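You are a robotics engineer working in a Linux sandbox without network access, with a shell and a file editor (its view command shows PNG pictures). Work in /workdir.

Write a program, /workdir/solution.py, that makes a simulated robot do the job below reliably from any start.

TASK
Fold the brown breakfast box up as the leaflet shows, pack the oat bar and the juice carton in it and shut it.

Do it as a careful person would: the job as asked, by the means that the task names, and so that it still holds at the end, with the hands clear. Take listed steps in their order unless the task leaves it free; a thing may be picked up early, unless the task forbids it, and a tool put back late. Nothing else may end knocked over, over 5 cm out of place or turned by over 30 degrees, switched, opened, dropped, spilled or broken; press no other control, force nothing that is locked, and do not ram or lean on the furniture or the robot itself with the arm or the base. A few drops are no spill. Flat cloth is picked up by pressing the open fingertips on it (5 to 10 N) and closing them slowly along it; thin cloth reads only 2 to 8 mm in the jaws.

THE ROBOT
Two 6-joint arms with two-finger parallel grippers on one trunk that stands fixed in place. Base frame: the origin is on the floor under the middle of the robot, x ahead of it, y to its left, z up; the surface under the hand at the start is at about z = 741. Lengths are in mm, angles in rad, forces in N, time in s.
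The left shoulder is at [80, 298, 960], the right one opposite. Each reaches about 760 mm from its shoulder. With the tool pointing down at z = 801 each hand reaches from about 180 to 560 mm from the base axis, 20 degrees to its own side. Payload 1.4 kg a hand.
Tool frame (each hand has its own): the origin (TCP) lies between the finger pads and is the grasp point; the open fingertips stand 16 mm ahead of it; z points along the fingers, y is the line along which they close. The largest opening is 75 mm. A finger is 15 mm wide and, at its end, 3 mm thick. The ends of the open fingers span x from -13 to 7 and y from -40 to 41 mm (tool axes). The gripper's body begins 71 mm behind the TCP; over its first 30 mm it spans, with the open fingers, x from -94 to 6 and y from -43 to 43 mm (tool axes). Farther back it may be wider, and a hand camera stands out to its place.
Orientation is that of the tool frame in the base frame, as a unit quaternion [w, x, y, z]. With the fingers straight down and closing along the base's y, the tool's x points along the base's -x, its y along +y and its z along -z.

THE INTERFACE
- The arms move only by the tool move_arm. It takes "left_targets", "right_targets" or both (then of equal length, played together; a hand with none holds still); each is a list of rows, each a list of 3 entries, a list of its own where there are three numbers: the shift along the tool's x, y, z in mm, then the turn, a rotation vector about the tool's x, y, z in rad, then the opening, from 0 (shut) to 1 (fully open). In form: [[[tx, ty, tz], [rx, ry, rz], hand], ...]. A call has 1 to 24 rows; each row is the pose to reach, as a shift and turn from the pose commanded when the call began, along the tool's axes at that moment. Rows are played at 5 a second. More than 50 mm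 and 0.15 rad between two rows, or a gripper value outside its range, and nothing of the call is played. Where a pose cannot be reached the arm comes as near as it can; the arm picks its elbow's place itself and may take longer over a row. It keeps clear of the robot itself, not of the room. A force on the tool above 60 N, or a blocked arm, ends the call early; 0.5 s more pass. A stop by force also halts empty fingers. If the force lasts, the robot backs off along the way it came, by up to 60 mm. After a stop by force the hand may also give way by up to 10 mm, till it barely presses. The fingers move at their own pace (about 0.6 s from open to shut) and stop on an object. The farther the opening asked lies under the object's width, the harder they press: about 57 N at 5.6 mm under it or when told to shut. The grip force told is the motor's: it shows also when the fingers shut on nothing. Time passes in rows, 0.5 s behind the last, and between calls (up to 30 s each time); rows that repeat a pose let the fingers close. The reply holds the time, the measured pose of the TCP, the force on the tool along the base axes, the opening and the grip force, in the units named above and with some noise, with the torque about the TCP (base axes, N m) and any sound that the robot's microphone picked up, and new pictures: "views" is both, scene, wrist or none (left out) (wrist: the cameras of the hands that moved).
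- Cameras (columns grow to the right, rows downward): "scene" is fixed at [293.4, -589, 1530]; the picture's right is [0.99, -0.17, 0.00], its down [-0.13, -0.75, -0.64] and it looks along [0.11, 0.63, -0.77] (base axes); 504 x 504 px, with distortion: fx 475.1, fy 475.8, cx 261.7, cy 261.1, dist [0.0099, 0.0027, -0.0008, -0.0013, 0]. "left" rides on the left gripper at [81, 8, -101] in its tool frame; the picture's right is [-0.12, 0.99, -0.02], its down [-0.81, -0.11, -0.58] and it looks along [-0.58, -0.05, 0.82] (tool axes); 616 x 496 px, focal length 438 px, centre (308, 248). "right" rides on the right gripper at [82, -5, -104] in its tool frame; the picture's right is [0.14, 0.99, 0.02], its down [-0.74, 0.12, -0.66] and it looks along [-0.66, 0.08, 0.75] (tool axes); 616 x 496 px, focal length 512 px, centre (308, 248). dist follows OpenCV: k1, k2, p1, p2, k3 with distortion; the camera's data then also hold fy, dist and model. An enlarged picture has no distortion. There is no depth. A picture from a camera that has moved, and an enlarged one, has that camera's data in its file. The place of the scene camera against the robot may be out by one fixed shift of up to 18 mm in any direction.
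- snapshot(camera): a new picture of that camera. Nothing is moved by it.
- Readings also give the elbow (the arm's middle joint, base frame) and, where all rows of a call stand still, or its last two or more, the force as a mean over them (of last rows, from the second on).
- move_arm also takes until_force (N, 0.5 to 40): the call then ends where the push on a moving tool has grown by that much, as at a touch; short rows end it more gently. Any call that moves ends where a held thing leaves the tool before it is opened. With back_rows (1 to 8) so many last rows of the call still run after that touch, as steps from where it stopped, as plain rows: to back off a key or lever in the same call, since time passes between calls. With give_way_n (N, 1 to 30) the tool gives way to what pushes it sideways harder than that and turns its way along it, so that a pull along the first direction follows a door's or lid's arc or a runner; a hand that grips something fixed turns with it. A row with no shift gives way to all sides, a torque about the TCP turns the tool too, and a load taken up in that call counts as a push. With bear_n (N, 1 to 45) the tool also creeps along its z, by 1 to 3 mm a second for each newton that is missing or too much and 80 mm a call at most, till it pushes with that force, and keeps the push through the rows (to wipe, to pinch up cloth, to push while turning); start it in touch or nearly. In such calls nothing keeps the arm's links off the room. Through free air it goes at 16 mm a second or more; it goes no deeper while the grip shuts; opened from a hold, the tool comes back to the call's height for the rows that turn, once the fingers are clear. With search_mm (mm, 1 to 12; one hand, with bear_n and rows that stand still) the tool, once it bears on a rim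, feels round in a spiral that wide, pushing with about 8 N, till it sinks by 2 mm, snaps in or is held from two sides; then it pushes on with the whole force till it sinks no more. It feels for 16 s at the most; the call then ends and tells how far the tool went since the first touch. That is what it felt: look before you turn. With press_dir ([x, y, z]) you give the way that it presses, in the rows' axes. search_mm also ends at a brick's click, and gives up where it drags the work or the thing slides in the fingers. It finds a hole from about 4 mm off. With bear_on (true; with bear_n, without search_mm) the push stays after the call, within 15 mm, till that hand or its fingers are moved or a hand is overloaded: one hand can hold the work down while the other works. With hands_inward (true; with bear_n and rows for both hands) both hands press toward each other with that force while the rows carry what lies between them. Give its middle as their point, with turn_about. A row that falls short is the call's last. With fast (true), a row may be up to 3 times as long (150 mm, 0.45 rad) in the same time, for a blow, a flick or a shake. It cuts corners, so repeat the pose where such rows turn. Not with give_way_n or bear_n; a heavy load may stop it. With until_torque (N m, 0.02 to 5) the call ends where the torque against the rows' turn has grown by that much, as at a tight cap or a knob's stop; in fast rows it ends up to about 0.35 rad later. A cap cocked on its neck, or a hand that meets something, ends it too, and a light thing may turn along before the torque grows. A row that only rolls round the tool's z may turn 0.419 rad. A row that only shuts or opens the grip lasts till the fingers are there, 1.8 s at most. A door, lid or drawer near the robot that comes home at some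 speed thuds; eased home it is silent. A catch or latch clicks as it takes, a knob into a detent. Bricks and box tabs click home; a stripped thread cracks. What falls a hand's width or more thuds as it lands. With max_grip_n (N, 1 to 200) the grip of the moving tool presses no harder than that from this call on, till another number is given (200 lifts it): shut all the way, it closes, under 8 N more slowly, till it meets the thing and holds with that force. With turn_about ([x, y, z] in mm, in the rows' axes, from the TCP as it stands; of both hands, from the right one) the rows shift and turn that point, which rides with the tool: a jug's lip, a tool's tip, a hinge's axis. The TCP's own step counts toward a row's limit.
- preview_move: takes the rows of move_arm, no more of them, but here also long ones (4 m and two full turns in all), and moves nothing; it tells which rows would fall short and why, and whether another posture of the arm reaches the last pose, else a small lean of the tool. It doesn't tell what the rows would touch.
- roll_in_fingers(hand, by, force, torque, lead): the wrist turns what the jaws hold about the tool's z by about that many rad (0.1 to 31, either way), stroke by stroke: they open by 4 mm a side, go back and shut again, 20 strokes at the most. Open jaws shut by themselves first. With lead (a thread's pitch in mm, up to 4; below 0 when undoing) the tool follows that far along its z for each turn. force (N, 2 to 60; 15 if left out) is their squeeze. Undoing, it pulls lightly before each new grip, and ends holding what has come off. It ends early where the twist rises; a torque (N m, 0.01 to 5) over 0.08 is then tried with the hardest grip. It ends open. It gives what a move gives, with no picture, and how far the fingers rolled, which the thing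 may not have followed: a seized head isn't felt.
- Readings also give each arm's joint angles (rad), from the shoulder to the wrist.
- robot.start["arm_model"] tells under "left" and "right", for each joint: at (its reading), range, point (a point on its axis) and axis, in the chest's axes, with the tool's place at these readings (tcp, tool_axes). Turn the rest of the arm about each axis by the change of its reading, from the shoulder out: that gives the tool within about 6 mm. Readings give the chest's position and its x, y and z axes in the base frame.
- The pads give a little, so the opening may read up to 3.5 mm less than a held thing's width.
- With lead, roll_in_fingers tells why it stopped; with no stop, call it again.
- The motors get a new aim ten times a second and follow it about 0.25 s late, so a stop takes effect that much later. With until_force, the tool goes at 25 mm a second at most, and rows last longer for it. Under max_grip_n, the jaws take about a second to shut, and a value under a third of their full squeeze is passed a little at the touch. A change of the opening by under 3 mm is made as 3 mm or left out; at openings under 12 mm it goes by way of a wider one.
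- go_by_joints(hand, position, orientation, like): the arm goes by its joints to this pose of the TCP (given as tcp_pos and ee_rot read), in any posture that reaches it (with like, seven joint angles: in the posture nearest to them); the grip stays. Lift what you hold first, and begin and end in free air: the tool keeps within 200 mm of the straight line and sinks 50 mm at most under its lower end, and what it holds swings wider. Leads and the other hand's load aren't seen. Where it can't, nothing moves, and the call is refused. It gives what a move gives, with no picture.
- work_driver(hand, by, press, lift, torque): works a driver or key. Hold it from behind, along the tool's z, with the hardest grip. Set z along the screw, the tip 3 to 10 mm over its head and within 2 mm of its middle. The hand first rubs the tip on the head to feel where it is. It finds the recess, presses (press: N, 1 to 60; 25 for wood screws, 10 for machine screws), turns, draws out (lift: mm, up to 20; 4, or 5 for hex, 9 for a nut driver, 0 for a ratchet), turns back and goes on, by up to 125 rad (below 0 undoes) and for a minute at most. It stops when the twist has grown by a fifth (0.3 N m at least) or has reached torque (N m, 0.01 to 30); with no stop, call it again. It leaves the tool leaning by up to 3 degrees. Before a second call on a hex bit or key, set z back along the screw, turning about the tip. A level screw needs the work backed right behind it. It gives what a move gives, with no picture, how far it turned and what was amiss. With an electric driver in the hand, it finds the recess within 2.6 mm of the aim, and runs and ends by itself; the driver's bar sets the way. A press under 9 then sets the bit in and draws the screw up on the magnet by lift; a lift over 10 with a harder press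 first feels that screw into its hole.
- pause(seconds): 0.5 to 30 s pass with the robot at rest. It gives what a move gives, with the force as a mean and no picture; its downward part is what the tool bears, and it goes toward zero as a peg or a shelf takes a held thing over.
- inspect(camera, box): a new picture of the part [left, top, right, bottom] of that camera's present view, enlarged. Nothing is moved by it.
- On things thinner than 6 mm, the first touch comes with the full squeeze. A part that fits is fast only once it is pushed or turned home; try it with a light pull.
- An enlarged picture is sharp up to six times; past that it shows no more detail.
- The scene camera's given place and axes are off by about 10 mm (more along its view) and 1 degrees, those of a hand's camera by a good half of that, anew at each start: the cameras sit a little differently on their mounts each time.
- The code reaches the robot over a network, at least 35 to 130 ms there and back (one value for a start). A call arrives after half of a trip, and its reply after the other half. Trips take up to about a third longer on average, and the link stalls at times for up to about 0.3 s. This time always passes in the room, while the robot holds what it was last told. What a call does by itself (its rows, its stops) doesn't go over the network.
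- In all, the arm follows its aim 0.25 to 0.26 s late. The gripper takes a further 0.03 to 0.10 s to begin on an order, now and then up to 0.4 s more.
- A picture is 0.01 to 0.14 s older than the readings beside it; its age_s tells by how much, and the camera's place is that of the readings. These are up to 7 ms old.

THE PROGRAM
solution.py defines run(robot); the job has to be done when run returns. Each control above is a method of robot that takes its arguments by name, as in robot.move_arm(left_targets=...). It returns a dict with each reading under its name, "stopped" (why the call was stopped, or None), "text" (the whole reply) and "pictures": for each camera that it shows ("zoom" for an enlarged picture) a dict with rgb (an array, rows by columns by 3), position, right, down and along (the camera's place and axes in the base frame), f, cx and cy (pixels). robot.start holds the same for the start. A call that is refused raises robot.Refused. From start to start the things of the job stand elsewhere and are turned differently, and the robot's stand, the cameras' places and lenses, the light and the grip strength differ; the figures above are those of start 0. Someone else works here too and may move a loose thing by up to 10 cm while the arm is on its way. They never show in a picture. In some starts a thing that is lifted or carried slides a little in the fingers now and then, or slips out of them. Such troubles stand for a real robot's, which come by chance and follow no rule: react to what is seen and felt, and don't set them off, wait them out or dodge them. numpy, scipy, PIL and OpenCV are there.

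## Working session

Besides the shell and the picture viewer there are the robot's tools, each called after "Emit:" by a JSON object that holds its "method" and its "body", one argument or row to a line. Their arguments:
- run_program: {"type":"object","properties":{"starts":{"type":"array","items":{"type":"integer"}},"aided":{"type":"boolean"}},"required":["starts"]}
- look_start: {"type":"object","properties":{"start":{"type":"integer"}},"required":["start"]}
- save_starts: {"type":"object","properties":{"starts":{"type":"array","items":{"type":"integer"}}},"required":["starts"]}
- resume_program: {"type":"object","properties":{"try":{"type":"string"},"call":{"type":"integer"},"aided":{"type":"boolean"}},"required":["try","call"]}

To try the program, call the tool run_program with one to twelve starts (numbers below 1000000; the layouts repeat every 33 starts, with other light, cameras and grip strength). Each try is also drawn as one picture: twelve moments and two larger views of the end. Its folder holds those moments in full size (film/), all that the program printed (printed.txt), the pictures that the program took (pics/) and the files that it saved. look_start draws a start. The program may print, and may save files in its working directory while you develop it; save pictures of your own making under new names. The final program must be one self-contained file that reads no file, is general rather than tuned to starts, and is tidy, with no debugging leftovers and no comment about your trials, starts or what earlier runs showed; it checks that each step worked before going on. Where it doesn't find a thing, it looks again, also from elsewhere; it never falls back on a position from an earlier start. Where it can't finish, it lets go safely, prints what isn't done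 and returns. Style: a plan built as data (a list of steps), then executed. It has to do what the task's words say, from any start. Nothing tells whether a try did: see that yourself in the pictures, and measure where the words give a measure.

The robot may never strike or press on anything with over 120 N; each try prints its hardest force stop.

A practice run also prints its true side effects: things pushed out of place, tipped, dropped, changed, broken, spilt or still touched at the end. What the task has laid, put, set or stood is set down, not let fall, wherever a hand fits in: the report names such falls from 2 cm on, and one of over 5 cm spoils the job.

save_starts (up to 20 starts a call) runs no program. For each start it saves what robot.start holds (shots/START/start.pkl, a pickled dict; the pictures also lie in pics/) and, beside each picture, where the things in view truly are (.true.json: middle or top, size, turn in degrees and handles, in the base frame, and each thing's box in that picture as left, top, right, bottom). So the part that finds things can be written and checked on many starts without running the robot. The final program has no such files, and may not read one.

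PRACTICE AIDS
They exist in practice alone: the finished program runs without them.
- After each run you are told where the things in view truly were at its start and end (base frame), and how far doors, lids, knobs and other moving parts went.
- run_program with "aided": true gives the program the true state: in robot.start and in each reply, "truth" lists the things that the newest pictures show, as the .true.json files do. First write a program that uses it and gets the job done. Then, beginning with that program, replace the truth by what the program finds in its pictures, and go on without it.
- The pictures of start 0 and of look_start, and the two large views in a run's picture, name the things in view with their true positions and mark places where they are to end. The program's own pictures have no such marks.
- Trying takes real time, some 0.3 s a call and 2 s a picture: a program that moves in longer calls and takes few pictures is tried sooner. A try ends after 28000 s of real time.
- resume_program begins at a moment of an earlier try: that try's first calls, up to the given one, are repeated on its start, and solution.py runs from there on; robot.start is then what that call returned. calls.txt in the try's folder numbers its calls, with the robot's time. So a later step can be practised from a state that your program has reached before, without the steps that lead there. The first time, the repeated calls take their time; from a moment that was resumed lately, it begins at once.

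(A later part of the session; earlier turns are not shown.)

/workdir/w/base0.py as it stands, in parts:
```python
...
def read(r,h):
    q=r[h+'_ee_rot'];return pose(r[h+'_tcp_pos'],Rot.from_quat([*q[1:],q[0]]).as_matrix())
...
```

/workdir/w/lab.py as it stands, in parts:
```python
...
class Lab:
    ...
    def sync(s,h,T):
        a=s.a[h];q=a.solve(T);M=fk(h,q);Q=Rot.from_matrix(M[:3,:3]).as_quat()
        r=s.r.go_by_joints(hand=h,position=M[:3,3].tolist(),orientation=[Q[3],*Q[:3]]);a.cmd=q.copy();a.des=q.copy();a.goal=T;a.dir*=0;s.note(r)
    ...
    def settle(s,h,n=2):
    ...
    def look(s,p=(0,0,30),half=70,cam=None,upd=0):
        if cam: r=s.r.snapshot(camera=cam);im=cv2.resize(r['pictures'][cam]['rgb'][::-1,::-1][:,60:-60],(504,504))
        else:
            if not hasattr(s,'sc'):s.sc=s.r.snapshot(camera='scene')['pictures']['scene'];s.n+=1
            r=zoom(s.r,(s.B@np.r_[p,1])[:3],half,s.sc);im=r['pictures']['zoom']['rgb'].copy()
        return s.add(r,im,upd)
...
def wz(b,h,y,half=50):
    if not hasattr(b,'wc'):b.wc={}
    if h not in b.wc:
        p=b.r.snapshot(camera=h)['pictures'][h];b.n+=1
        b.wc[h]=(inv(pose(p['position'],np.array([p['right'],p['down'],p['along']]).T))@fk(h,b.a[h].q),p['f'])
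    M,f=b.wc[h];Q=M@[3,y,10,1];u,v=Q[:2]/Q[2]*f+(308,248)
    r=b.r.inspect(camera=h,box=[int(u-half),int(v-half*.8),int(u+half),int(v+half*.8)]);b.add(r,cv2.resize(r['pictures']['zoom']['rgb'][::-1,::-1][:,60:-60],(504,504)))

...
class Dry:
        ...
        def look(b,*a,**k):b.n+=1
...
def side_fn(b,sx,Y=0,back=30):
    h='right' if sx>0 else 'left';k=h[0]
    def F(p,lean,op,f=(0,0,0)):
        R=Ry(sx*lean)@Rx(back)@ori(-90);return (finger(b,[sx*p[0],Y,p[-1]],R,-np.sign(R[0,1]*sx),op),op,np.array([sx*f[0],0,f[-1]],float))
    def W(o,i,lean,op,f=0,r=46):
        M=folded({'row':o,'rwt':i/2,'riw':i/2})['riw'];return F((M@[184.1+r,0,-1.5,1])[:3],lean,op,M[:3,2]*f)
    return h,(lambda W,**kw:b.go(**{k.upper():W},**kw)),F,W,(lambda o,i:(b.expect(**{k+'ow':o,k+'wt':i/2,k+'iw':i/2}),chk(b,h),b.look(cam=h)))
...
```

Emit:
{"method": "resume_program", "body": {
  "try": "043_start6",
  "call": 182,
  "aided": true
}}

```text
start 6: the program ran to its end; ended at 384 s after 24 calls; force stops 0; side effects: togo is still touched; togo right side is still touched; togo right inner is still touched; picture: runs/044_start6/film.png
truly, at the start (base frame, mm): brown breakfast box middle [405.0, 51.0, 734.0], turned -86.0 degrees; oat bar middle [398.0, 422.0, 742.0], turned -111.0 degrees; brown breakfast box inside top [409.0, 51.0, 735.0], turned -86.0 degrees; juice carton middle [639.0, -189.0, 748.0], turned -176.0 degrees; brown breakfast box left front ear middle [297.0, 179.0, 734.0], turned to -0.0 degrees (shut 90.0, open 0.0); brown breakfast box left outer wall middle [396.0, 194.0, 734.0], turned to 0.0 degrees (shut 90.0, open 0.0); brown breakfast box left wall top middle [393.0, 231.0, 734.0], turned to 0.0 degrees (shut 90.0, open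 0.0); brown breakfast box left inner wall middle [391.0, 269.0, 734.0], turned to 0.0 degrees (shut 90.0, open 0.0); brown breakfast box front wall middle [304.0, 45.0, 734.0], turned to 0.0 degrees (shut 90.0, open 0.0); brown breakfast box left back ear middle [496.0, 192.0, 734.0], turned to 0.0 degrees (shut 90.0, open 0.0); brown breakfast box back wall middle [506.0, 57.0, 734.0], turned to -0.0 degrees (shut 90.0, open 0.0); brown breakfast box right inner wall middle [418.0, -167.0, 734.0], turned to 0.0 degrees (shut 90.0, open 0.0); brown breakfast box right front ear middle [314.0, -90.0, 734.0], turned to -0.0 degrees (shut 90.0, open 0.0); brown breakfast box right outer wall middle [414.0, -92.0, 734.0], turned to 0.0 degrees (shut 90.0, open 0.0); brown breakfast box right wall top middle [416.0, -130.0, 734.0], turned to 0.0 degrees (shut 90.0, open 0.0); brown breakfast box left lid wing middle [598.0, 186.0, 734.0], turned to 0.0 degrees (shut 90.0, open 0.0)
truly, at the end (base frame, mm): brown breakfast box middle [433.0, -11.0, 802.0], turned -84.0 degrees; brown breakfast box inside top [436.0, -10.0, 804.0], turned -84.0 degrees; juice carton middle [639.0, -189.0, 748.0], turned -176.0 degrees; brown breakfast box right outer wall middle [437.0, -117.0, 841.0], turned to 90.0 degrees (shut 90.0, open 0.0); brown breakfast box right inner wall middle [436.0, -111.0, 843.0], turned to 110.3 degrees (shut 90.0, open 0.0); brown breakfast box right front ear middle [400.0, -118.0, 834.0], turned to 89.6 degrees (shut 90.0, open 0.0); brown breakfast box right wall top middle [430.0, -113.0, 876.0], turned to 69.8 degrees (shut 90.0, open 0.0); brown breakfast box right back ear middle [476.0, -110.0, 850.0], turned to 89.6 degrees (shut 90.0, open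 0.0); brown breakfast box left outer wall middle [419.0, 131.0, 796.0], turned to 0.6 degrees (shut 90.0, open 0.0); brown breakfast box left front ear middle [328.0, 108.0, 812.0], turned to -41.6 degrees (shut 90.0, open 0.0); brown breakfast box front wall middle [360.0, -17.0, 823.0], turned to 87.9 degrees (shut 90.0, open 0.0); brown breakfast box left back ear middle [483.0, 132.0, 841.0], turned to -1.1 degrees (shut 90.0, open 0.0); brown breakfast box back wall middle [495.0, -2.0, 848.0], turned to 83.7 degrees (shut 90.0, open 0.0); brown breakfast box right lid wing middle [498.0, -121.0, 954.0], turned to 3.2 degrees (shut 90.0, open 0.0); brown breakfast box left inner wall middle [411.0, 206.0, 794.0], turned to 0.7 degrees (shut 90.0, open 0.0); brown breakfast box left lid wing middle [475.0, 124.0, 943.0], turned to 0.1 degrees (shut 90.0, open 0.0)
truly, parts that move: brown breakfast box left front ear turns from 90 (shut) to 0 (open) degrees: -0 at the start, -41.8 to -0 on the way, -41.6 at the end; brown breakfast box left outer wall turns from 90 (shut) to 0 (open) degrees: 0 at the start, 0 to 2 on the way, 0.6 at the end; brown breakfast box left wall top turns from 90 (shut) to 0 (open) degrees: 0 at the start, 0 to 1.2 on the way, 0.9 at the end; brown breakfast box left inner wall turns from 90 (shut) to 0 (open) degrees: 0 at the start, 0 to 0.8 on the way, 0.7 at the end; brown breakfast box front wall turns from 90 (shut) to 0 (open) degrees: 0 at the start, 0 to 88.1 on the way, 87.9 at the end; brown breakfast box left back ear turns from 90 (shut) to 0 (open) degrees: 0 at the start, -3.2 to 0 on the way, -1.1 at the end; brown breakfast box back wall turns from 90 (shut) to 0 (open) degrees: -0 at the start, -0 to 90.1 on the way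, 83.7 at the end; brown breakfast box right inner wall turns from 90 (shut) to 0 (open) degrees: 0 at the start, 0 to 110.6 on the way, 110.3 at the end
resumed (np.float64(0.9999999999999858), '/workdir/runs/043_start6/state.pkl')
   # 1  box [-0.1 -1.2  0. ] 0.8 t0 bw=84 fw=88 lfe=-42 rbe=90 rfe=90 riw=111 row=90 rwt=70
[('', None, 734.0), ('', None, 742.0), ('', None, 748.0), ('right outer wall', 90.0, 769.0), ('right inner wall', 110.6, 772.0), ('right wall top', 69.5, 805.0)]
2 r [104.   0.  12.] err [ 1.8  0.3 -2.7] f [ 0.2 -2.7  4.7] op 24.6
   # 3  box [ 6.1 -1.7  0. ] 1.1 t0 riw=99
[('', None, 734.0), ('', None, 742.0), ('', None, 748.0), ('right outer wall', 89.2, 769.0), ('right inner wall', 99.4, 772.0), ('right wall top', 68.6, 804.0)]
4 r [100.   0.  72.] err [ 14.4 -29.4 -29. ] f [ 0.3 -1.5 -0.6] op 8.4
   # 5  box [ 11.8 -28.8  23. ] -1.2 t13 low=2 riw=108 rwt=72
[('', None, 757.0), ('', None, 742.0), ('', None, 748.0), ('right outer wall', 90.0, 797.0), ('right inner wall', 108.5, 799.0), ('right wall top', 71.7, 832.0)]
6 r [100.   0.  72.] err [ 14.2 -44.4 -44. ] f [ 2.1 -5.5 -3.9] op 8.6
   # 7  box [  9.6 -36.4  17. ] -3.5 t15 riw=107 rwt=73
[('', None, 751.0), ('', None, 742.0), ('', None, 748.0), ('right outer wall', 90.3, 784.0), ('right inner wall', 106.8, 786.0), ('right wall top', 73.4, 818.0)]
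   CLEAR 8 arm 83 [27, 10] body 10
8 r [100.   0.  72.] err [ 18.  -62.4 -63.6] f [  3.9  -9.  -12.5] op 8.9
   # 9  box [ 12.7 -44.8   0. ] -2.3 t0
[('', None, 734.0), ('', None, 742.0), ('', None, 748.0), ('right outer wall', 90.3, 769.0), ('right inner wall', 106.7, 771.0), ('right wall top', 73.5, 804.0)]
10 r [104.   0. 100.] err [  4.8  -6.1 -11.9] f [ 0.1 -1.4  3.8] op 8.6
   # 11  box [ 4.6  0.1 68. ] -0.3 t11 riw=110 rlw=3 rwt=70
[('', None, 802.0), ('', None, 742.0), ('', None, 748.0), ('right outer wall', 90.0, 841.0), ('right inner wall', 110.2, 843.0), ('right wall top', 69.8, 876.0)]
[{'name': 'brown breakfast box right inner wall', 'centre': [436.0, -111.0, 843.0], 'handles': [[441.0, -112.0, 818.0]], 'moves': 'turns', 'axis': [-0.98, -0.11, -0.18], 'pivot': [430.0, -110.0, 877.0], 'now': 110.2, 'shut_open': [90.0, 0.0]}]
```

View /workdir/w/m.png

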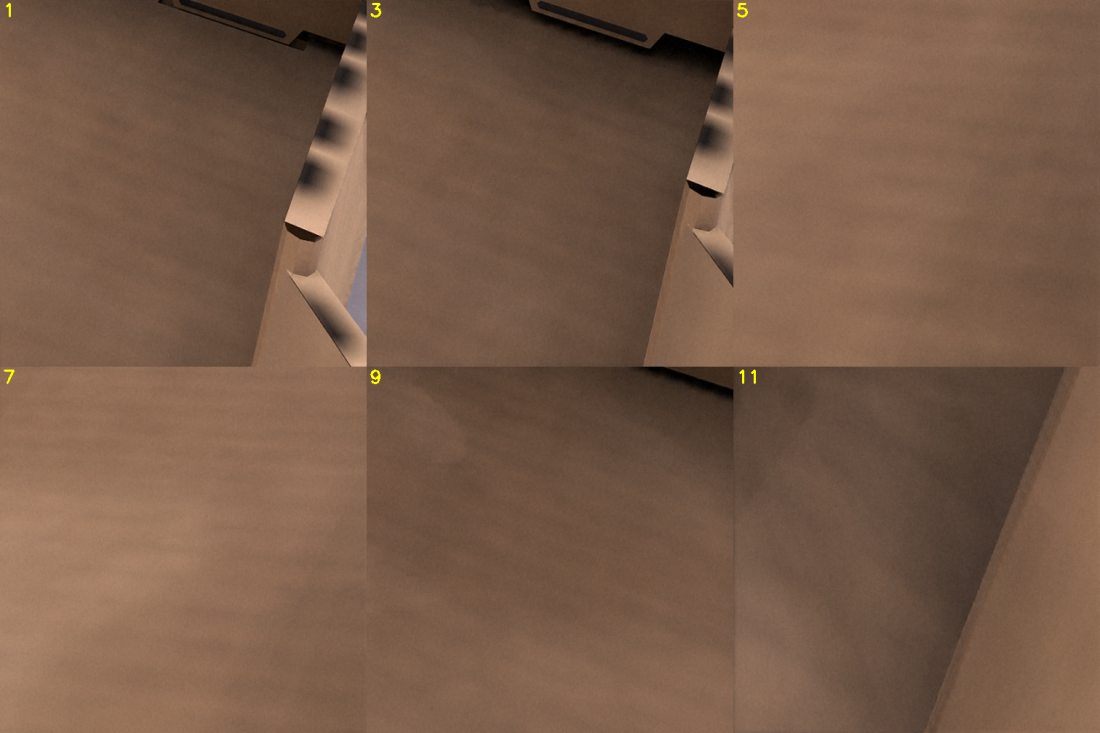

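```bash
cd /workdir; cat >> w/lab.py <<'E'
def angs(b,h,*names):
    r=b.r.snapshot(camera=h);print('     ',{k:t.get('now') for t in r['truth'] for k in[''.join(w[0] for w in t['name'][20:].split())] if k in names})
E
cat > solution.py <<'E'
exec(open('/workdir/w/lab.py').read())
def run(robot):
    b=Lab(robot);P=b.P
    h,go,F,W,ex=side_fn(b,1);z=lambda:angs(b,'right','row','rwt','riw','bw','fw')
    z()
    for n in(20,10,6,4):
        go((None,0),hold=8,max_grip_n=n);print(b.last['right_grip_force']);z()
    go((None,0),hold=8,max_grip_n=200);z()
    go((None,26),hold=4);z();b.look(cam=h)
E
```

```text
(no output)
```

Emit:
{"method": "resume_program", "body": {
  "try": "041_start6",
  "call": 162,
  "aided": true
}}

```text
start 6: the program ran to its end; ended at 366 s after 14 calls; force stops 0; side effects: togo left back ear is still touched; togo right roll is still touched; picture: runs/045_start6/film.png
truly, at the start (base frame, mm): brown breakfast box middle [405.0, 51.0, 734.0], turned -86.0 degrees; oat bar middle [398.0, 422.0, 742.0], turned -111.0 degrees; brown breakfast box inside top [409.0, 51.0, 735.0], turned -86.0 degrees; juice carton middle [639.0, -189.0, 748.0], turned -176.0 degrees; brown breakfast box left front ear middle [297.0, 179.0, 734.0], turned to -0.0 degrees (shut 90.0, open 0.0); brown breakfast box left outer wall middle [396.0, 194.0, 734.0], turned to 0.0 degrees (shut 90.0, open 0.0); brown breakfast box left wall top middle [393.0, 231.0, 734.0], turned to 0.0 degrees (shut 90.0, open 0.0); brown breakfast box left inner wall middle [391.0, 269.0, 734.0], turned to 0.0 degrees (shut 90.0, open 0.0); brown breakfast box front wall middle [304.0, 45.0, 734.0], turned to 0.0 degrees (shut 90.0, open 0.0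); brown breakfast box left back ear middle [496.0, 192.0, 734.0], turned to 0.0 degrees (shut 90.0, open 0.0); brown breakfast box back wall middle [506.0, 57.0, 734.0], turned to -0.0 degrees (shut 90.0, open 0.0); brown breakfast box right inner wall middle [418.0, -167.0, 734.0], turned to 0.0 degrees (shut 90.0, open 0.0); brown breakfast box right front ear middle [314.0, -90.0, 734.0], turned to -0.0 degrees (shut 90.0, open 0.0); brown breakfast box right outer wall middle [414.0, -92.0, 734.0], turned to 0.0 degrees (shut 90.0, open 0.0); brown breakfast box right wall top middle [416.0, -130.0, 734.0], turned to 0.0 degrees (shut 90.0, open 0.0); brown breakfast box left lid wing middle [598.0, 186.0, 734.0], turned to 0.0 degrees (shut 90.0, open 0.0)
truly, at the end (base frame, mm): brown breakfast box middle [432.0, -7.0, 734.0], turned -84.0 degrees; oat bar middle [398.0, 422.0, 742.0], turned -111.0 degrees; juice carton middle [639.0, -189.0, 748.0], turned -176.0 degrees; brown breakfast box left back ear middle [486.0, 135.0, 767.0], turned to -3.5 degrees (shut 90.0, open 0.0); brown breakfast box right outer wall middle [443.0, -114.0, 769.0], turned to 89.9 degrees (shut 90.0, open 0.0); brown breakfast box right inner wall middle [442.0, -107.0, 771.0], turned to 109.4 degrees (shut 90.0, open 0.0); brown breakfast box right front ear middle [405.0, -115.0, 769.0], turned to 89.6 degrees (shut 90.0, open 0.0); brown breakfast box right wall top middle [442.0, -111.0, 804.0], turned to 69.3 degrees (shut 90.0, open 0.0); brown breakfast box left outer wall middle [417.0, 136.0, 734.0], turned to 0.5 degrees (shut 90.0, open 0.0); brown breakfast box left lid wing middle [485.0, 122.0, 869.0], turned to 0.0 degrees (shut 90.0, open 0.0); brown breakfast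 box left wall top middle [413.0, 173.0, 735.0], turned to 1.2 degrees (shut 90.0, open 0.0); brown breakfast box left inner wall middle [410.0, 210.0, 736.0], turned to 0.8 degrees (shut 90.0, open 0.0); brown breakfast box front wall middle [364.0, -13.0, 768.0], turned to 87.5 degrees (shut 90.0, open 0.0); brown breakfast box back wall middle [498.0, 0.0, 769.0], turned to 90.2 degrees (shut 90.0, open 0.0); brown breakfast box right lid wing middle [509.0, -122.0, 869.0], turned to 3.2 degrees (shut 90.0, open 0.0); brown breakfast box left front ear middle [331.0, 111.0, 766.0], turned to -41.8 degrees (shut 90.0, open 0.0)
truly, parts that move: brown breakfast box left front ear turns from 90 (shut) to 0 (open) degrees: -0 at the start, -41.8 to -0 on the way, -41.8 at the end; brown breakfast box left outer wall turns from 90 (shut) to 0 (open) degrees: 0 at the start, 0 to 0.5 on the way, 0.5 at the end; brown breakfast box left wall top turns from 90 (shut) to 0 (open) degrees: 0 at the start, 0 to 1.2 on the way, 1.2 at the end; brown breakfast box left inner wall turns from 90 (shut) to 0 (open) degrees: 0 at the start, 0 to 0.8 on the way, 0.8 at the end; brown breakfast box front wall turns from 90 (shut) to 0 (open) degrees: 0 at the start, 0 to 88.1 on the way, 87.5 at the end; brown breakfast box left back ear turns from 90 (shut) to 0 (open) degrees: 0 at the start, -3.5 to 0 on the way, -3.5 at the end; brown breakfast box back wall turns from 90 (shut) to 0 (open) degrees: -0 at the start, -0 to 90.3 on the way, 90.2 at the end; brown breakfast box right inner wall turns from 90 (shut) to 0 (open) degrees: 0 at the start, 0 to 109.4 on the way, 109.4 at the end
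resumed (np.float64(0.5999999999997954), '/workdir/runs/041_start6/state.pkl')
      {'row': 90.0, 'riw': 109.1, 'rwt': 71.0, 'fw': 87.5, 'bw': 90.3}
1 r [104.   0.  12.] err [ 2.3 -1.1 -3. ] f [ 0.1 -1.5  2.9] op 8.9
21.4
      {'row': 90.0, 'riw': 109.0, 'rwt': 71.1, 'fw': 87.5, 'bw': 90.3}
2 r [104.   0.  12.] err [ 2.4 -0.9 -3. ] f [ 0.  -1.6  3. ] op 9.2
10.8
      {'row': 90.0, 'riw': 108.9, 'rwt': 71.2, 'fw': 87.5, 'bw': 90.3}
3 r [104.   0.  12.] err [ 2.4 -0.9 -2.9] f [ 0.  -1.6  2.9] op 9.2
6.3
      {'row': 90.0, 'riw': 108.9, 'rwt': 71.2, 'fw': 87.5, 'bw': 90.3}
4 r [104.   0.  12.] err [ 2.4 -0.9 -2.9] f [ 0.  -1.6  2.9] op 9.2
6.2
      {'row': 90.0, 'riw': 108.9, 'rwt': 71.2, 'fw': 87.5, 'bw': 90.2}
5 r [104.   0.  12.] err [ 2.4 -0.9 -2.9] f [ 0.  -1.6  2.9] op 8.4
      {'row': 90.0, 'riw': 109.0, 'rwt': 71.1, 'fw': 87.5, 'bw': 90.2}
6 r [104.   0.  12.] err [ 2.7 -0.9 -3.1] f [-0.  -1.5  2.7] op 26.5
      {'row': 89.9, 'riw': 109.4, 'rwt': 69.3, 'fw': 87.5, 'bw': 90.2}
   # 7  box [ 0.4 -0.2  0. ] -0.3 t0 bw=90 fw=88 lbe=-4 lfe=-42 rfe=90 riw=109 rlw=3 row=90 rwt=69
```

```bash
cd /workdir; tail -1 runs/045_start6/calls.txt; cat > solution.py <<'E'
exec(open('/workdir/w/lab.py').read())
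def run(robot):
    b=Lab(robot);P=b.P
    h,go,F,W,ex=side_fn(b,1);z=lambda:angs(b,'right','row','rwt','riw','bw','fw')
    go(F([105-13,35],0,26));z()
    go((None,0),hold=8,max_grip_n=14);z()
    for f in(10,20,30):
        go((None,0,[0,0,-f]),hold=5);z()
    go((None,0,[0,0,-5]),hold=3,max_grip_n=200);z()
    go((None,26),hold=4);z();b.look(cam=h)
E
```

```text
176 366.2 s snapshot
```

Emit:
{"method": "resume_program", "body": {
  "try": "045_start6",
  "call": 176,
  "aided": true
}}

```text
start 6: the program ran to its end; ended at 382 s after 15 calls; force stops 0; side effects: togo left back ear is still touched; picture: runs/046_start6/film.png
truly, at the start (base frame, mm): brown breakfast box middle [405.0, 51.0, 734.0], turned -86.0 degrees; oat bar middle [398.0, 422.0, 742.0], turned -111.0 degrees; brown breakfast box inside top [409.0, 51.0, 735.0], turned -86.0 degrees; juice carton middle [639.0, -189.0, 748.0], turned -176.0 degrees; brown breakfast box left front ear middle [297.0, 179.0, 734.0], turned to -0.0 degrees (shut 90.0, open 0.0); brown breakfast box left outer wall middle [396.0, 194.0, 734.0], turned to 0.0 degrees (shut 90.0, open 0.0); brown breakfast box left wall top middle [393.0, 231.0, 734.0], turned to 0.0 degrees (shut 90.0, open 0.0); brown breakfast box left inner wall middle [391.0, 269.0, 734.0], turned to 0.0 degrees (shut 90.0, open 0.0); brown breakfast box front wall middle [304.0, 45.0, 734.0], turned to 0.0 degrees (shut 90.0, open 0.0); brown breakfast box left back ear middle [496.0, 192.0, 734.0], turned to 0.0 degrees (shut 90.0, open 0.0); brown breakfast box back wall middle [506.0, 57.0, 734.0], turned to -0.0 degrees (shut 90.0, open 0.0); brown breakfast box right inner wall middle [418.0, -167.0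, 734.0], turned to 0.0 degrees (shut 90.0, open 0.0); brown breakfast box right front ear middle [314.0, -90.0, 734.0], turned to -0.0 degrees (shut 90.0, open 0.0); brown breakfast box right outer wall middle [414.0, -92.0, 734.0], turned to 0.0 degrees (shut 90.0, open 0.0); brown breakfast box right wall top middle [416.0, -130.0, 734.0], turned to 0.0 degrees (shut 90.0, open 0.0); brown breakfast box left lid wing middle [598.0, 186.0, 734.0], turned to 0.0 degrees (shut 90.0, open 0.0)
truly, at the end (base frame, mm): brown breakfast box middle [432.0, -7.0, 734.0], turned -84.0 degrees; oat bar middle [398.0, 422.0, 742.0], turned -111.0 degrees; juice carton middle [639.0, -189.0, 748.0], turned -176.0 degrees; brown breakfast box left back ear middle [486.0, 134.0, 767.0], turned to -3.6 degrees (shut 90.0, open 0.0); brown breakfast box right inner wall middle [442.0, -107.0, 771.0], turned to 109.5 degrees (shut 90.0, open 0.0); brown breakfast box right outer wall middle [443.0, -114.0, 769.0], turned to 89.9 degrees (shut 90.0, open 0.0); brown breakfast box right wall top middle [442.0, -111.0, 804.0], turned to 69.3 degrees (shut 90.0, open 0.0); brown breakfast box right front ear middle [404.0, -115.0, 769.0], turned to 89.6 degrees (shut 90.0, open 0.0); brown breakfast box left outer wall middle [417.0, 136.0, 734.0], turned to 0.5 degrees (shut 90.0, open 0.0); brown breakfast box left lid wing middle [485.0, 122.0, 869.0], turned to 0.0 degrees (shut 90.0, open 0.0); brown breakfast box left wall top middle [413.0, 173.0, 735.0], turned to 1.2 degrees (shut 90.0, open 0.0); brown breakfast box left inner wall middle [409.0, 210.0, 736.0], turned to 0.8 degrees (shut 90.0, open 0.0); brown breakfast box right lid wing middle [508.0, -122.0, 869.0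], turned to 3.2 degrees (shut 90.0, open 0.0); brown breakfast box front wall middle [364.0, -14.0, 768.0], turned to 87.0 degrees (shut 90.0, open 0.0); brown breakfast box back wall middle [498.0, 0.0, 769.0], turned to 90.3 degrees (shut 90.0, open 0.0); brown breakfast box left front ear middle [331.0, 111.0, 766.0], turned to -41.8 degrees (shut 90.0, open 0.0)
truly, parts that move: brown breakfast box left front ear turns from 90 (shut) to 0 (open) degrees: -0 at the start, -41.8 to -0 on the way, -41.8 at the end; brown breakfast box left outer wall turns from 90 (shut) to 0 (open) degrees: 0 at the start, 0 to 0.5 on the way, 0.5 at the end; brown breakfast box left wall top turns from 90 (shut) to 0 (open) degrees: 0 at the start, 0 to 1.2 on the way, 1.2 at the end; brown breakfast box left inner wall turns from 90 (shut) to 0 (open) degrees: 0 at the start, 0 to 0.8 on the way, 0.8 at the end; brown breakfast box front wall turns from 90 (shut) to 0 (open) degrees: 0 at the start, 0 to 88.1 on the way, 87 at the end; brown breakfast box left back ear turns from 90 (shut) to 0 (open) degrees: 0 at the start, -3.6 to 0 on the way, -3.6 at the end; brown breakfast box back wall turns from 90 (shut) to 0 (open) degrees: -0 at the start, -0 to 90.3 on the way, 90.3 at the end; brown breakfast box right inner wall turns from 90 (shut) to 0 (open) degrees: 0 at the start, 0 to 110 on the way, 109.5 at the end
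resumed (np.float64(0.9000000000000341), '/workdir/runs/045_start6/state.pkl')
1 r [105.   0.  35.] err [0.2 1.9 1. ] f [ 0.  -0.7  0.7] op 26.5
      {'riw': 109.4, 'row': 89.9, 'rwt': 69.3, 'fw': 87.5, 'bw': 90.3}
2 r [105.   0.  35.] err [ 1.4 -2.   1.3] f [-0.4  0.6 -0.6] op 8.9
      {'riw': 110.0, 'row': 90.1, 'rwt': 70.1, 'fw': 87.0, 'bw': 90.3}
3 r [105.   0.  35.] err [ 1.3 -4.2 -1.2] f [ -0.5   1.4 -12.3] op 8.9
      {'riw': 110.0, 'row': 90.0, 'rwt': 70.1, 'fw': 87.0, 'bw': 90.3}
4 r [105.   0.  35.] err [ 1.1 -7.5 -3.9] f [ -0.2   1.5 -23.6] op 8.9
      {'riw': 109.9, 'row': 90.0, 'rwt': 70.1, 'fw': 87.0, 'bw': 90.3}
5 r [105.   0.  35.] err [  2.3 -12.3  -9.2] f [  0.5  -0.8 -29.5] op 8.9
      {'riw': 109.2, 'row': 90.0, 'rwt': 70.9, 'fw': 87.0, 'bw': 90.3}
6 r [105.   0.  35.] err [ 1.1 -3.   0.1] f [-0.6  1.6 -7.4] op 8.9
      {'riw': 108.8, 'row': 90.0, 'rwt': 71.3, 'fw': 87.0, 'bw': 90.3}
7 r [105.   0.  35.] err [ 3.1 -6.6 -0.3] f [-0.9  2.1 -2.3] op 25.9
      {'riw': 109.5, 'row': 89.9, 'rwt': 69.3, 'fw': 87.0, 'bw': 90.3}
   # 8  box [ 0.6 -0.3  0. ] -0.2 t0 bw=90 fw=87 lbe=-4 lfe=-42 rfe=90 riw=110 rlw=3 row=90 rwt=69
```

```bash
cd /workdir; cat > solution.py <<'E'
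exec(open('/workdir/w/lab.py').read())
def run(robot):
    b=Lab(robot);P=b.P
    h,go,F,W,ex=side_fn(b,1);z=lambda:angs(b,'right','row','rwt','riw','bw','fw')
    for o in(22,18.5,15,12,8.5,5,0):
        go(F([104-o/2,12],0,o),hold=4,pr=0);print(o,b.last['right_opening'],b.last['right_grip_force'],len(b.last),len(b.last['text']),end='');z()
    print(b.last['text'])
    for o in(12,15,18.5,26):
        go((None,o),hold=4,pr=0);print(o,b.last['right_opening'],b.last['right_grip_force'],len(b.last),len(b.last['text']),end='');z()
E
```

```text
(no output)
```

Emit:
{"method": "resume_program", "body": {
  "try": "041_start6",
  "call": 160,
  "aided": true
}}

```text
start 6: the program ran to its end; ended at 368 s after 22 calls; force stops 0; side effects: togo left back ear is still touched; picture: runs/047_start6/film.png
truly, at the start (base frame, mm): brown breakfast box middle [405.0, 51.0, 734.0], turned -86.0 degrees; oat bar middle [398.0, 422.0, 742.0], turned -111.0 degrees; brown breakfast box inside top [409.0, 51.0, 735.0], turned -86.0 degrees; juice carton middle [639.0, -189.0, 748.0], turned -176.0 degrees; brown breakfast box left front ear middle [297.0, 179.0, 734.0], turned to -0.0 degrees (shut 90.0, open 0.0); brown breakfast box left outer wall middle [396.0, 194.0, 734.0], turned to 0.0 degrees (shut 90.0, open 0.0); brown breakfast box left wall top middle [393.0, 231.0, 734.0], turned to 0.0 degrees (shut 90.0, open 0.0); brown breakfast box left inner wall middle [391.0, 269.0, 734.0], turned to 0.0 degrees (shut 90.0, open 0.0); brown breakfast box front wall middle [304.0, 45.0, 734.0], turned to 0.0 degrees (shut 90.0, open 0.0); brown breakfast box left back ear middle [496.0, 192.0, 734.0], turned to 0.0 degrees (shut 90.0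, open 0.0); brown breakfast box back wall middle [506.0, 57.0, 734.0], turned to -0.0 degrees (shut 90.0, open 0.0); brown breakfast box right inner wall middle [418.0, -167.0, 734.0], turned to 0.0 degrees (shut 90.0, open 0.0); brown breakfast box right front ear middle [314.0, -90.0, 734.0], turned to -0.0 degrees (shut 90.0, open 0.0); brown breakfast box right outer wall middle [414.0, -92.0, 734.0], turned to 0.0 degrees (shut 90.0, open 0.0); brown breakfast box right wall top middle [416.0, -130.0, 734.0], turned to 0.0 degrees (shut 90.0, open 0.0); brown breakfast box left lid wing middle [598.0, 186.0, 734.0], turned to 0.0 degrees (shut 90.0, open 0.0)
truly, at the end (base frame, mm): brown breakfast box middle [432.0, -7.0, 734.0], turned -84.0 degrees; oat bar middle [398.0, 422.0, 742.0], turned -111.0 degrees; juice carton middle [639.0, -189.0, 748.0], turned -176.0 degrees; brown breakfast box left back ear middle [486.0, 135.0, 767.0], turned to -3.5 degrees (shut 90.0, open 0.0); brown breakfast box right outer wall middle [443.0, -114.0, 769.0], turned to 89.8 degrees (shut 90.0, open 0.0); brown breakfast box right inner wall middle [442.0, -107.0, 771.0], turned to 107.0 degrees (shut 90.0, open 0.0); brown breakfast box right front ear middle [405.0, -115.0, 769.0], turned to 89.6 degrees (shut 90.0, open 0.0); brown breakfast box right wall top middle [443.0, -111.0, 804.0], turned to 72.1 degrees (shut 90.0, open 0.0); brown breakfast box left outer wall middle [417.0, 136.0, 734.0], turned to 0.5 degrees (shut 90.0, open 0.0); brown breakfast box left lid wing middle [485.0, 123.0, 869.0], turned to 0.0 degrees (shut 90.0, open 0.0); brown breakfast box left wall top middle [413.0, 173.0, 735.0], turned to 1.2 degrees (shut 90.0, open 0.0);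 brown breakfast box left inner wall middle [409.0, 210.0, 736.0], turned to 0.8 degrees (shut 90.0, open 0.0); brown breakfast box front wall middle [364.0, -14.0, 768.0], turned to 87.3 degrees (shut 90.0, open 0.0); brown breakfast box back wall middle [498.0, 0.0, 769.0], turned to 90.1 degrees (shut 90.0, open 0.0); brown breakfast box right lid wing middle [509.0, -122.0, 869.0], turned to 3.2 degrees (shut 90.0, open 0.0); brown breakfast box left front ear middle [331.0, 111.0, 766.0], turned to -41.8 degrees (shut 90.0, open 0.0)
truly, parts that move: brown breakfast box left front ear turns from 90 (shut) to 0 (open) degrees: -0 at the start, -41.8 to -0 on the way, -41.8 at the end; brown breakfast box left outer wall turns from 90 (shut) to 0 (open) degrees: 0 at the start, 0 to 0.5 on the way, 0.5 at the end; brown breakfast box left wall top turns from 90 (shut) to 0 (open) degrees: 0 at the start, 0 to 1.2 on the way, 1.2 at the end; brown breakfast box left inner wall turns from 90 (shut) to 0 (open) degrees: 0 at the start, 0 to 0.8 on the way, 0.8 at the end; brown breakfast box front wall turns from 90 (shut) to 0 (open) degrees: 0 at the start, 0 to 88.1 on the way, 87.3 at the end; brown breakfast box left back ear turns from 90 (shut) to 0 (open) degrees: 0 at the start, -3.6 to 0 on the way, -3.5 at the end; brown breakfast box back wall turns from 90 (shut) to 0 (open) degrees: -0 at the start, -0 to 90.2 on the way, 90.1 at the end; brown breakfast box right inner wall turns from 90 (shut) to 0 (open) degrees: 0 at the start, 0 to 108 on the way, 107 at the end
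resumed (np.float64(0.7999999999999545), '/workdir/runs/041_start6/state.pkl')
22 22.7 4.0 26 837      {'riw': 87.0, 'row': 89.1, 'rwt': 81.3, 'fw': 88.1, 'bw': 90.1}
   !! 2 ['stopped in row 3 (right hand): the held thing left the tool; the commanded pose is now the measured one'] stopped in row 3 (right hand): the held thing left the tool; the commanded pose is now the measured one
18.5 18.4 8.3 27 944      {'row': 89.5, 'riw': 97.3, 'rwt': 74.5, 'fw': 88.1, 'bw': 90.2}
15 17.3 14.8 26 837      {'row': 89.8, 'riw': 99.4, 'rwt': 73.1, 'fw': 88.1, 'bw': 90.2}
   !! 4 ['stopped in row 4 (right hand): the held thing left the tool; the commanded pose is now the measured one'] stopped in row 4 (right hand): the held thing left the tool; the commanded pose is now the measured one
12 11.9 0.0 27 937      {'row': 89.9, 'riw': 108.0, 'rwt': 71.1, 'fw': 87.3, 'bw': 90.1}
8.5 9.2 6.2 26 835      {'row': 89.9, 'riw': 108.0, 'rwt': 72.1, 'fw': 87.3, 'bw': 90.1}
5 8.6 31.3 26 835      {'row': 89.9, 'riw': 108.0, 'rwt': 72.1, 'fw': 87.3, 'bw': 90.1}
0 8.6 31.2 26 834      {'row': 89.9, 'riw': 108.0, 'rwt': 72.1, 'fw': 87.3, 'bw': 90.1}
time_s: 360.9
left_tcp_pos: [480.8, 139.5, 789.6]
left_ee_rot: [0.246, 0.653, -0.646, 0.308]
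left_ft_force: [0.8, -0.5, -0.9]
left_mean force: [0.11, 0.2, 0.03]
left_moment: [-0.02, -0.01, -0.04]
left_opening: 2.2
left_grip_force: 49.9
left_joint angles: [0.024, 0.88, 0.0, 1.742, 0.375, 0.771, 1.669]
left_elbow: [283.0, 294.1, 1128.1]
right_tcp_pos: [436.4, -104.9, 759.8]
right_ee_rot: [0.277, -0.027, 0.96, 0.029]
right_ft_force: [0.6, 0.2, -0.6]
right_mean force: [0.19, -0.34, 0.0]
right_moment: [-0.02, -0.05, 0.0]
right_opening: 8.6
right_grip_force: 31.2
right_joint angles: [0.517, 0.606, 0.0, 2.054, -0.049, 1.773, 0.407]
right_elbow: [208.1, -215.8, 1176.9]
right joints allow a turn about the tool's z of: [1.571, -2.443]
chest position: [-0.1, -0.0, 959.9]
chest axes: [[1.0, 0.0, 0.0], [0.0, 1.0, 0.0], [0.0, 0.0, 1.0]]
12 11.6 0.1 26 838      {'row': 89.8, 'riw': 107.0, 'rwt': 72.1, 'fw': 87.3, 'bw': 90.1}
15 14.6 0.1 26 836      {'row': 89.8, 'riw': 107.0, 'rwt': 72.1, 'fw': 87.3, 'bw': 90.1}
18.5 18.6 0.0 26 835      {'row': 89.8, 'riw': 107.0, 'rwt': 72.1, 'fw': 87.3, 'bw': 90.1}
26 25.7 0.0 26 837      {'row': 89.8, 'riw': 107.0, 'rwt': 72.1, 'fw': 87.3, 'bw': 90.1}
```

```bash
cd /workdir; tail -1 runs/047_start6/calls.txt; cat > solution.py <<'E'
exec(open('/workdir/w/lab.py').read())
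def run(robot):
    b=Lab(robot);P=b.P
    h,go,F,W,ex=side_fn(b,1);z=lambda:angs(b,'right','row','rwt','riw','bw','fw')
    go(F([104-13,110],0,26));b.sync(h,F([103,110],0,0)[0]);go(F([103,90],0,0));go(F([103,78],0,0));b.settle(h);wz(b,h,0)
    for f in(5,12,25,35):
        go(F([103,76],0,0,[0,-f]),hold=3);z()
    wz(b,h,0)
    go([F([103,76],0,0),F([103,100],0,0)]);z();b.look(cam=h)
E
```

```text
182 367.9 s snapshot
```

Emit:
{"method": "resume_program", "body": {
  "try": "047_start6",
  "call": 182,
  "aided": true
}}

```text
start 6: the program ran to its end; ended at 385 s after 20 calls; force stops 0; side effects: togo left back ear is still touched; picture: runs/048_start6/film.png
truly, at the start (base frame, mm): brown breakfast box middle [405.0, 51.0, 734.0], turned -86.0 degrees; oat bar middle [398.0, 422.0, 742.0], turned -111.0 degrees; brown breakfast box inside top [409.0, 51.0, 735.0], turned -86.0 degrees; juice carton middle [639.0, -189.0, 748.0], turned -176.0 degrees; brown breakfast box left front ear middle [297.0, 179.0, 734.0], turned to -0.0 degrees (shut 90.0, open 0.0); brown breakfast box left outer wall middle [396.0, 194.0, 734.0], turned to 0.0 degrees (shut 90.0, open 0.0); brown breakfast box left wall top middle [393.0, 231.0, 734.0], turned to 0.0 degrees (shut 90.0, open 0.0); brown breakfast box left inner wall middle [391.0, 269.0, 734.0], turned to 0.0 degrees (shut 90.0, open 0.0); brown breakfast box front wall middle [304.0, 45.0, 734.0], turned to 0.0 degrees (shut 90.0, open 0.0); brown breakfast box left back ear middle [496.0, 192.0, 734.0], turned to 0.0 degrees (shut 90.0, open 0.0); brown breakfast box back wall middle [506.0, 57.0, 734.0], turned to -0.0 degrees (shut 90.0, open 0.0); brown breakfast box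 right inner wall middle [418.0, -167.0, 734.0], turned to 0.0 degrees (shut 90.0, open 0.0); brown breakfast box right front ear middle [314.0, -90.0, 734.0], turned to -0.0 degrees (shut 90.0, open 0.0); brown breakfast box right outer wall middle [414.0, -92.0, 734.0], turned to 0.0 degrees (shut 90.0, open 0.0); brown breakfast box right wall top middle [416.0, -130.0, 734.0], turned to 0.0 degrees (shut 90.0, open 0.0); brown breakfast box left lid wing middle [598.0, 186.0, 734.0], turned to 0.0 degrees (shut 90.0, open 0.0)
truly, at the end (base frame, mm): brown breakfast box middle [432.0, -6.0, 734.0], turned -84.0 degrees; oat bar middle [398.0, 422.0, 742.0], turned -111.0 degrees; brown breakfast box inside top [436.0, -6.0, 736.0], turned -84.0 degrees; juice carton middle [639.0, -189.0, 748.0], turned -176.0 degrees; brown breakfast box left back ear middle [486.0, 135.0, 767.0], turned to -3.4 degrees (shut 90.0, open 0.0); brown breakfast box right wall top middle [442.0, -111.0, 803.0], turned to 91.4 degrees (shut 90.0, open 0.0); brown breakfast box right lid wing middle [509.0, -122.0, 869.0], turned to 3.2 degrees (shut 90.0, open 0.0); brown breakfast box right inner wall middle [442.0, -107.0, 769.0], turned to 88.0 degrees (shut 90.0, open 0.0); brown breakfast box right outer wall middle [443.0, -114.0, 769.0], turned to 89.6 degrees (shut 90.0, open 0.0); brown breakfast box left outer wall middle [417.0, 136.0, 734.0], turned to 0.5 degrees (shut 90.0, open 0.0); brown breakfast box left lid wing middle [485.0, 123.0, 869.0], turned to 0.0 degrees (shut 90.0, open 0.0); brown breakfast box left wall top middle [413.0, 173.0, 735.0], turned to 1.2 degrees (shut 90.0, open 0.0); brown breakfast box left inner wall middle [410.0, 211.0, 736.0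], turned to 0.8 degrees (shut 90.0, open 0.0); brown breakfast box lid middle [498.0, 0.0, 868.0], turned to -0.2 degrees (shut 90.0, open 0.0); brown breakfast box back wall middle [498.0, 0.0, 769.0], turned to 90.1 degrees (shut 90.0, open 0.0); brown breakfast box front wall middle [365.0, -13.0, 768.0], turned to 88.2 degrees (shut 90.0, open 0.0)
truly, parts that move: brown breakfast box left front ear turns from 90 (shut) to 0 (open) degrees: -0 at the start, -41.8 to -0 on the way, -41.8 at the end; brown breakfast box left outer wall turns from 90 (shut) to 0 (open) degrees: 0 at the start, 0 to 0.5 on the way, 0.5 at the end; brown breakfast box left wall top turns from 90 (shut) to 0 (open) degrees: 0 at the start, 0 to 1.2 on the way, 1.2 at the end; brown breakfast box left inner wall turns from 90 (shut) to 0 (open) degrees: 0 at the start, 0 to 0.8 on the way, 0.8 at the end; brown breakfast box front wall turns from 90 (shut) to 0 (open) degrees: 0 at the start, 0 to 88.2 on the way, 88.2 at the end; brown breakfast box left back ear turns from 90 (shut) to 0 (open) degrees: 0 at the start, -3.6 to 0 on the way, -3.4 at the end; brown breakfast box back wall turns from 90 (shut) to 0 (open) degrees: -0 at the start, -0 to 90.2 on the way, 90.1 at the end; brown breakfast box right inner wall turns from 90 (shut) to 0 (open) degrees: 0 at the start, 0 to 108 on the way, 88 at the end
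resumed (np.float64(0.40000000000006253), '/workdir/runs/047_start6/state.pkl')
1 r [104.   0. 110.] err [-0.4  4.2  0.3] f [-0.1 -1.1  1.3] op 25.7
3 r [103.   0.  90.] err [ 3.6 -4.4 -5.3] f [-0.3 -0.7  2.4] op 0.0
4 r [103.   0.  78.] err [ 1.3 -1.1 -1.6] f [-0.2 -0.2  0.7] op 0.0
6 r [103.   0.  78.] err [ 0.6 -0.9 -0. ] f [-0.5  0.4  0.1] op 0.0
   # 8  box [ 0.1 -0.2  0. ] -0.2 t0 fw=87 lbe=-3 rfe=90 riw=106 rlw=3 row=90 rwt=73
   !! 9 ['heard: click, click'] None
9 r [103.   0.  76.] err [ 0.2 -1.5 -1.1] f [ 0.2 -0.7 -3.3] op 0.0
      {'rwt': 80.4, 'riw': 98.9, 'row': 89.7, 'fw': 88.1}
10 r [103.   0.  76.] err [-0.2 -2.8 -3. ] f [ 0.6 -1.5 -8.2] op 0.0
      {'rwt': 80.4, 'riw': 98.9, 'row': 89.7, 'fw': 88.1}
11 r [103.   0.  76.] err [  1.   -9.2 -10.4] f [  1.   -2.2 -18.5] op 0.0
      {'rwt': 86.1, 'riw': 93.3, 'row': 89.6, 'fw': 88.1}
12 r [103.   0.  76.] err [  1.2 -11.4 -14.7] f [  1.2  -2.4 -28.9] op 0.0
      {'rwt': 92.2, 'riw': 88.2, 'row': 89.6, 'fw': 88.1}
   # 13  box [ 0.  -0.4  0. ] -0.0 t0 riw=88 rwt=92
14 r [103.   0. 100.] err [-1.1  2.1  0.1] f [ 0.2 -0.6  0.6] op 0.0
      {'rwt': 91.4, 'riw': 88.0, 'row': 89.6, 'bw': 90.1, 'fw': 88.2}
   # 15  box [ 0.2 -0.2  0. ] -0.3 t0 bw=90
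```

View /workdir/w/m.png

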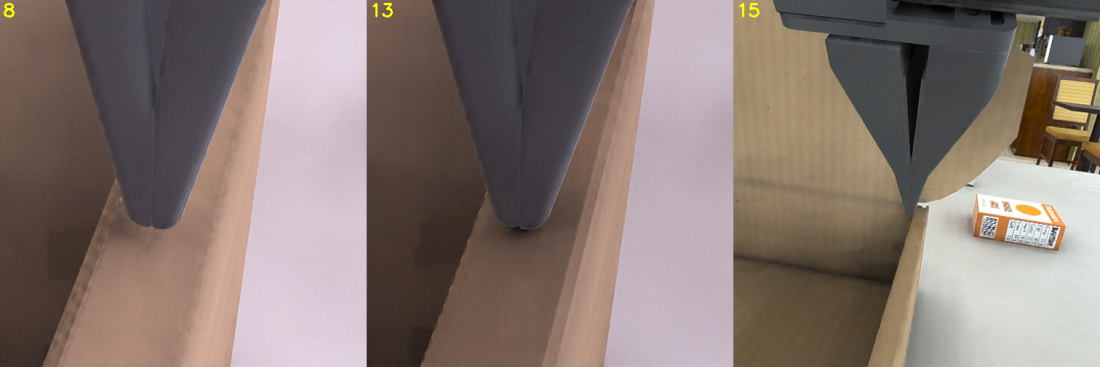

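```bash
cd /workdir; cat > solution.py <<'E'
exec(open('/workdir/w/lab.py').read())
def run(robot):
    b=Lab(robot);P=b.P
    h,go,F,W,ex=side_fn(b,1);z=lambda:angs(b,'right','row','rwt','riw','bw','fw')
    for n in(6,10):
        go([(None,20),F([105-10,50],0,20)],max_grip_n=200);z()
        go(F([105,50],0,0),hold=8,max_grip_n=n);z()
        go(F([105,20],0,0,[0,-2.5*n]),hold=3,v=25);z()
        go((None,20),hold=4);z()
    b.look(cam=h)
E
```

```text
(no output)
```

Emit:
{"method": "resume_program", "body": {
  "try": "045_start6",
  "call": 176,
  "aided": true
}}

```text
start 6: the program ran to its end; ended at 385 s after 17 calls; force stops 1, the hardest at 657 N; side effects: togo is still touched; togo left back ear is still touched; togo right inner is still touched; picture: runs/049_start6/film.png
truly, at the start (base frame, mm): brown breakfast box middle [405.0, 51.0, 734.0], turned -86.0 degrees; oat bar middle [398.0, 422.0, 742.0], turned -111.0 degrees; brown breakfast box inside top [409.0, 51.0, 735.0], turned -86.0 degrees; juice carton middle [639.0, -189.0, 748.0], turned -176.0 degrees; brown breakfast box left front ear middle [297.0, 179.0, 734.0], turned to -0.0 degrees (shut 90.0, open 0.0); brown breakfast box left outer wall middle [396.0, 194.0, 734.0], turned to 0.0 degrees (shut 90.0, open 0.0); brown breakfast box left wall top middle [393.0, 231.0, 734.0], turned to 0.0 degrees (shut 90.0, open 0.0); brown breakfast box left inner wall middle [391.0, 269.0, 734.0], turned to 0.0 degrees (shut 90.0, open 0.0); brown breakfast box front wall middle [304.0, 45.0, 734.0], turned to 0.0 degrees (shut 90.0, open 0.0); brown breakfast box left back ear middle [496.0, 192.0, 734.0], turned to 0.0 degrees (shut 90.0, open 0.0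); brown breakfast box back wall middle [506.0, 57.0, 734.0], turned to -0.0 degrees (shut 90.0, open 0.0); brown breakfast box right inner wall middle [418.0, -167.0, 734.0], turned to 0.0 degrees (shut 90.0, open 0.0); brown breakfast box right front ear middle [314.0, -90.0, 734.0], turned to -0.0 degrees (shut 90.0, open 0.0); brown breakfast box right outer wall middle [414.0, -92.0, 734.0], turned to 0.0 degrees (shut 90.0, open 0.0); brown breakfast box right wall top middle [416.0, -130.0, 734.0], turned to 0.0 degrees (shut 90.0, open 0.0); brown breakfast box left lid wing middle [598.0, 186.0, 734.0], turned to 0.0 degrees (shut 90.0, open 0.0)
truly, at the end (base frame, mm): brown breakfast box middle [430.0, -8.0, 734.0], turned -84.0 degrees; oat bar middle [398.0, 422.0, 742.0], turned -111.0 degrees; juice carton middle [639.0, -189.0, 748.0], turned -176.0 degrees; brown breakfast box left back ear middle [484.0, 133.0, 767.0], turned to -4.0 degrees (shut 90.0, open 0.0); brown breakfast box right front ear middle [404.0, -116.0, 768.0], turned to 89.6 degrees (shut 90.0, open 0.0); brown breakfast box right outer wall middle [441.0, -116.0, 769.0], turned to 89.8 degrees (shut 90.0, open 0.0); brown breakfast box right inner wall middle [441.0, -109.0, 770.0], turned to 102.2 degrees (shut 90.0, open 0.0); brown breakfast box right wall top middle [441.0, -112.0, 804.0], turned to 78.1 degrees (shut 90.0, open 0.0); brown breakfast box left outer wall middle [415.0, 134.0, 734.0], turned to 0.3 degrees (shut 90.0, open 0.0); brown breakfast box left lid wing middle [483.0, 121.0, 869.0], turned to 0.0 degrees (shut 90.0, open 0.0); brown breakfast box left wall top middle [412.0, 172.0, 734.0], turned to 1.1 degrees (shut 90.0, open 0.0); brown breakfast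 box left inner wall middle [408.0, 209.0, 736.0], turned to 0.8 degrees (shut 90.0, open 0.0); brown breakfast box front wall middle [363.0, -15.0, 768.0], turned to 88.0 degrees (shut 90.0, open 0.0); brown breakfast box back wall middle [496.0, -1.0, 769.0], turned to 90.3 degrees (shut 90.0, open 0.0); brown breakfast box right lid wing middle [507.0, -124.0, 869.0], turned to 3.1 degrees (shut 90.0, open 0.0); brown breakfast box left front ear middle [330.0, 110.0, 767.0], turned to -41.7 degrees (shut 90.0, open 0.0)
truly, parts that move: brown breakfast box left front ear turns from 90 (shut) to 0 (open) degrees: -0 at the start, -41.8 to -0 on the way, -41.7 at the end; brown breakfast box left outer wall turns from 90 (shut) to 0 (open) degrees: 0 at the start, 0 to 0.5 on the way, 0.3 at the end; brown breakfast box left wall top turns from 90 (shut) to 0 (open) degrees: 0 at the start, 0 to 1.2 on the way, 1.1 at the end; brown breakfast box left inner wall turns from 90 (shut) to 0 (open) degrees: 0 at the start, 0 to 0.8 on the way, 0.8 at the end; brown breakfast box front wall turns from 90 (shut) to 0 (open) degrees: 0 at the start, 0 to 88 on the way, 88 at the end; brown breakfast box left back ear turns from 90 (shut) to 0 (open) degrees: 0 at the start, -4 to 0 on the way, -4 at the end; brown breakfast box back wall turns from 90 (shut) to 0 (open) degrees: -0 at the start, -0 to 91.2 on the way, 90.3 at the end; brown breakfast box right inner wall turns from 90 (shut) to 0 (open) degrees: 0 at the start, 0 to 109.4 on the way, 102.2 at the end
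resumed (np.float64(0.7999999999999545), '/workdir/runs/045_start6/state.pkl')
1 r [105.   0.  50.] err [-2.3  0.4 -2. ] f [ 0.7 -1.8  3.4] op 20.5
      {'rwt': 65.5, 'riw': 95.9, 'row': 88.7, 'fw': 87.5, 'bw': 91.2}
2 r [105.   0.  50.] err [-0.2 -3.  -2.9] f [ 0.2 -0.5  1.8] op 11.9
      {'rwt': 70.3, 'riw': 104.5, 'row': 89.8, 'fw': 87.5, 'bw': 90.2}
3 r [105.   0.  20.] err [  0.8 -15.3 -16.4] f [ 1.5 -3.3 -4.2] op 8.9
      {'row': 90.0, 'riw': 109.4, 'rwt': 70.7, 'fw': 87.2, 'bw': 90.4}
4 r [105.   0.  20.] err [  4.8 -13.1 -13.8] f [ 0.1 -1.2  6. ] op 19.7
      {'row': 89.9, 'riw': 108.6, 'rwt': 71.5, 'fw': 87.2, 'bw': 90.4}
5 r [105.   0.  50.] err [-3.   7.3  5.6] f [-0.1 -0.7  0. ] op 19.7
      {'rwt': 71.4, 'riw': 107.7, 'row': 89.9, 'bw': 90.4, 'fw': 87.2}
6 r [105.   0.  50.] err [0.4 2.7 4.4] f [-0.8  0.6 -1.4] op 8.9
      {'rwt': 71.8, 'riw': 108.3, 'row': 90.0, 'fw': 87.2, 'bw': 90.4}
   !! 7 ['heard: click, click'] None
7 r [105.   0.  20.] err [ 1.5 -5.6 17. ] f [ -2.2   5.7 -33.4] op 9.2
      {'rwt': 80.4, 'riw': 99.9, 'row': 90.3, 'fw': 87.8, 'bw': 90.5}
   !! 8 ['stops so far: 1, the hardest at 657 N', 'stopped in row 2 (right hand): the force on the tool passed its limit at 657 N (the readings are from after the stop); the commanded pose is now the measured one'] stopped in row 2 (right hand): the force on the tool passed its limit at 657 N (the readings are from after the stop); the commanded pose is now the measured one
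8 r [105.   0.  20.] err [  6.6 -26.2 -15.2] f [-0.3  1.5  4.1] op 20.2
      {'row': 89.8, 'riw': 102.2, 'rwt': 78.1, 'fw': 88.0, 'bw': 90.3}
   # 9  box [ 1.6 -2.4  0. ] -0.2 t0 bw=90 fw=88 lbe=-4 lfe=-42 rfe=90 riw=102 rlw=3 row=90 rwt=78
```

```bash
cd /workdir; cat > solution.py <<'E'
exec(open('/workdir/w/lab.py').read())
def run(robot):
    b=Lab(robot);P=b.P
    h,go,F,W,ex=side_fn(b,1,20,42);z=lambda:angs(b,'right','row','rwt','riw','bw','fw')
    go(F([89,22],0,26),v=40);b.settle(h);z()
    go(F([89,16],0,26),v=20);z()
    go(F([89,12],0,26),v=20);z();b.look(cam=h)
    go(F([104,12],0,0),hold=4);z()
    go((None,0),hold=4,max_grip_n=6);z()
    for f in(8,16,24):
        go((None,0,[0,0,-f]),hold=3);z()
    b.look(cam=h);go((None,0));go((None,20),hold=4,max_grip_n=200);z()
    b.look(cam=h)
E
```

```text
(no output)
```

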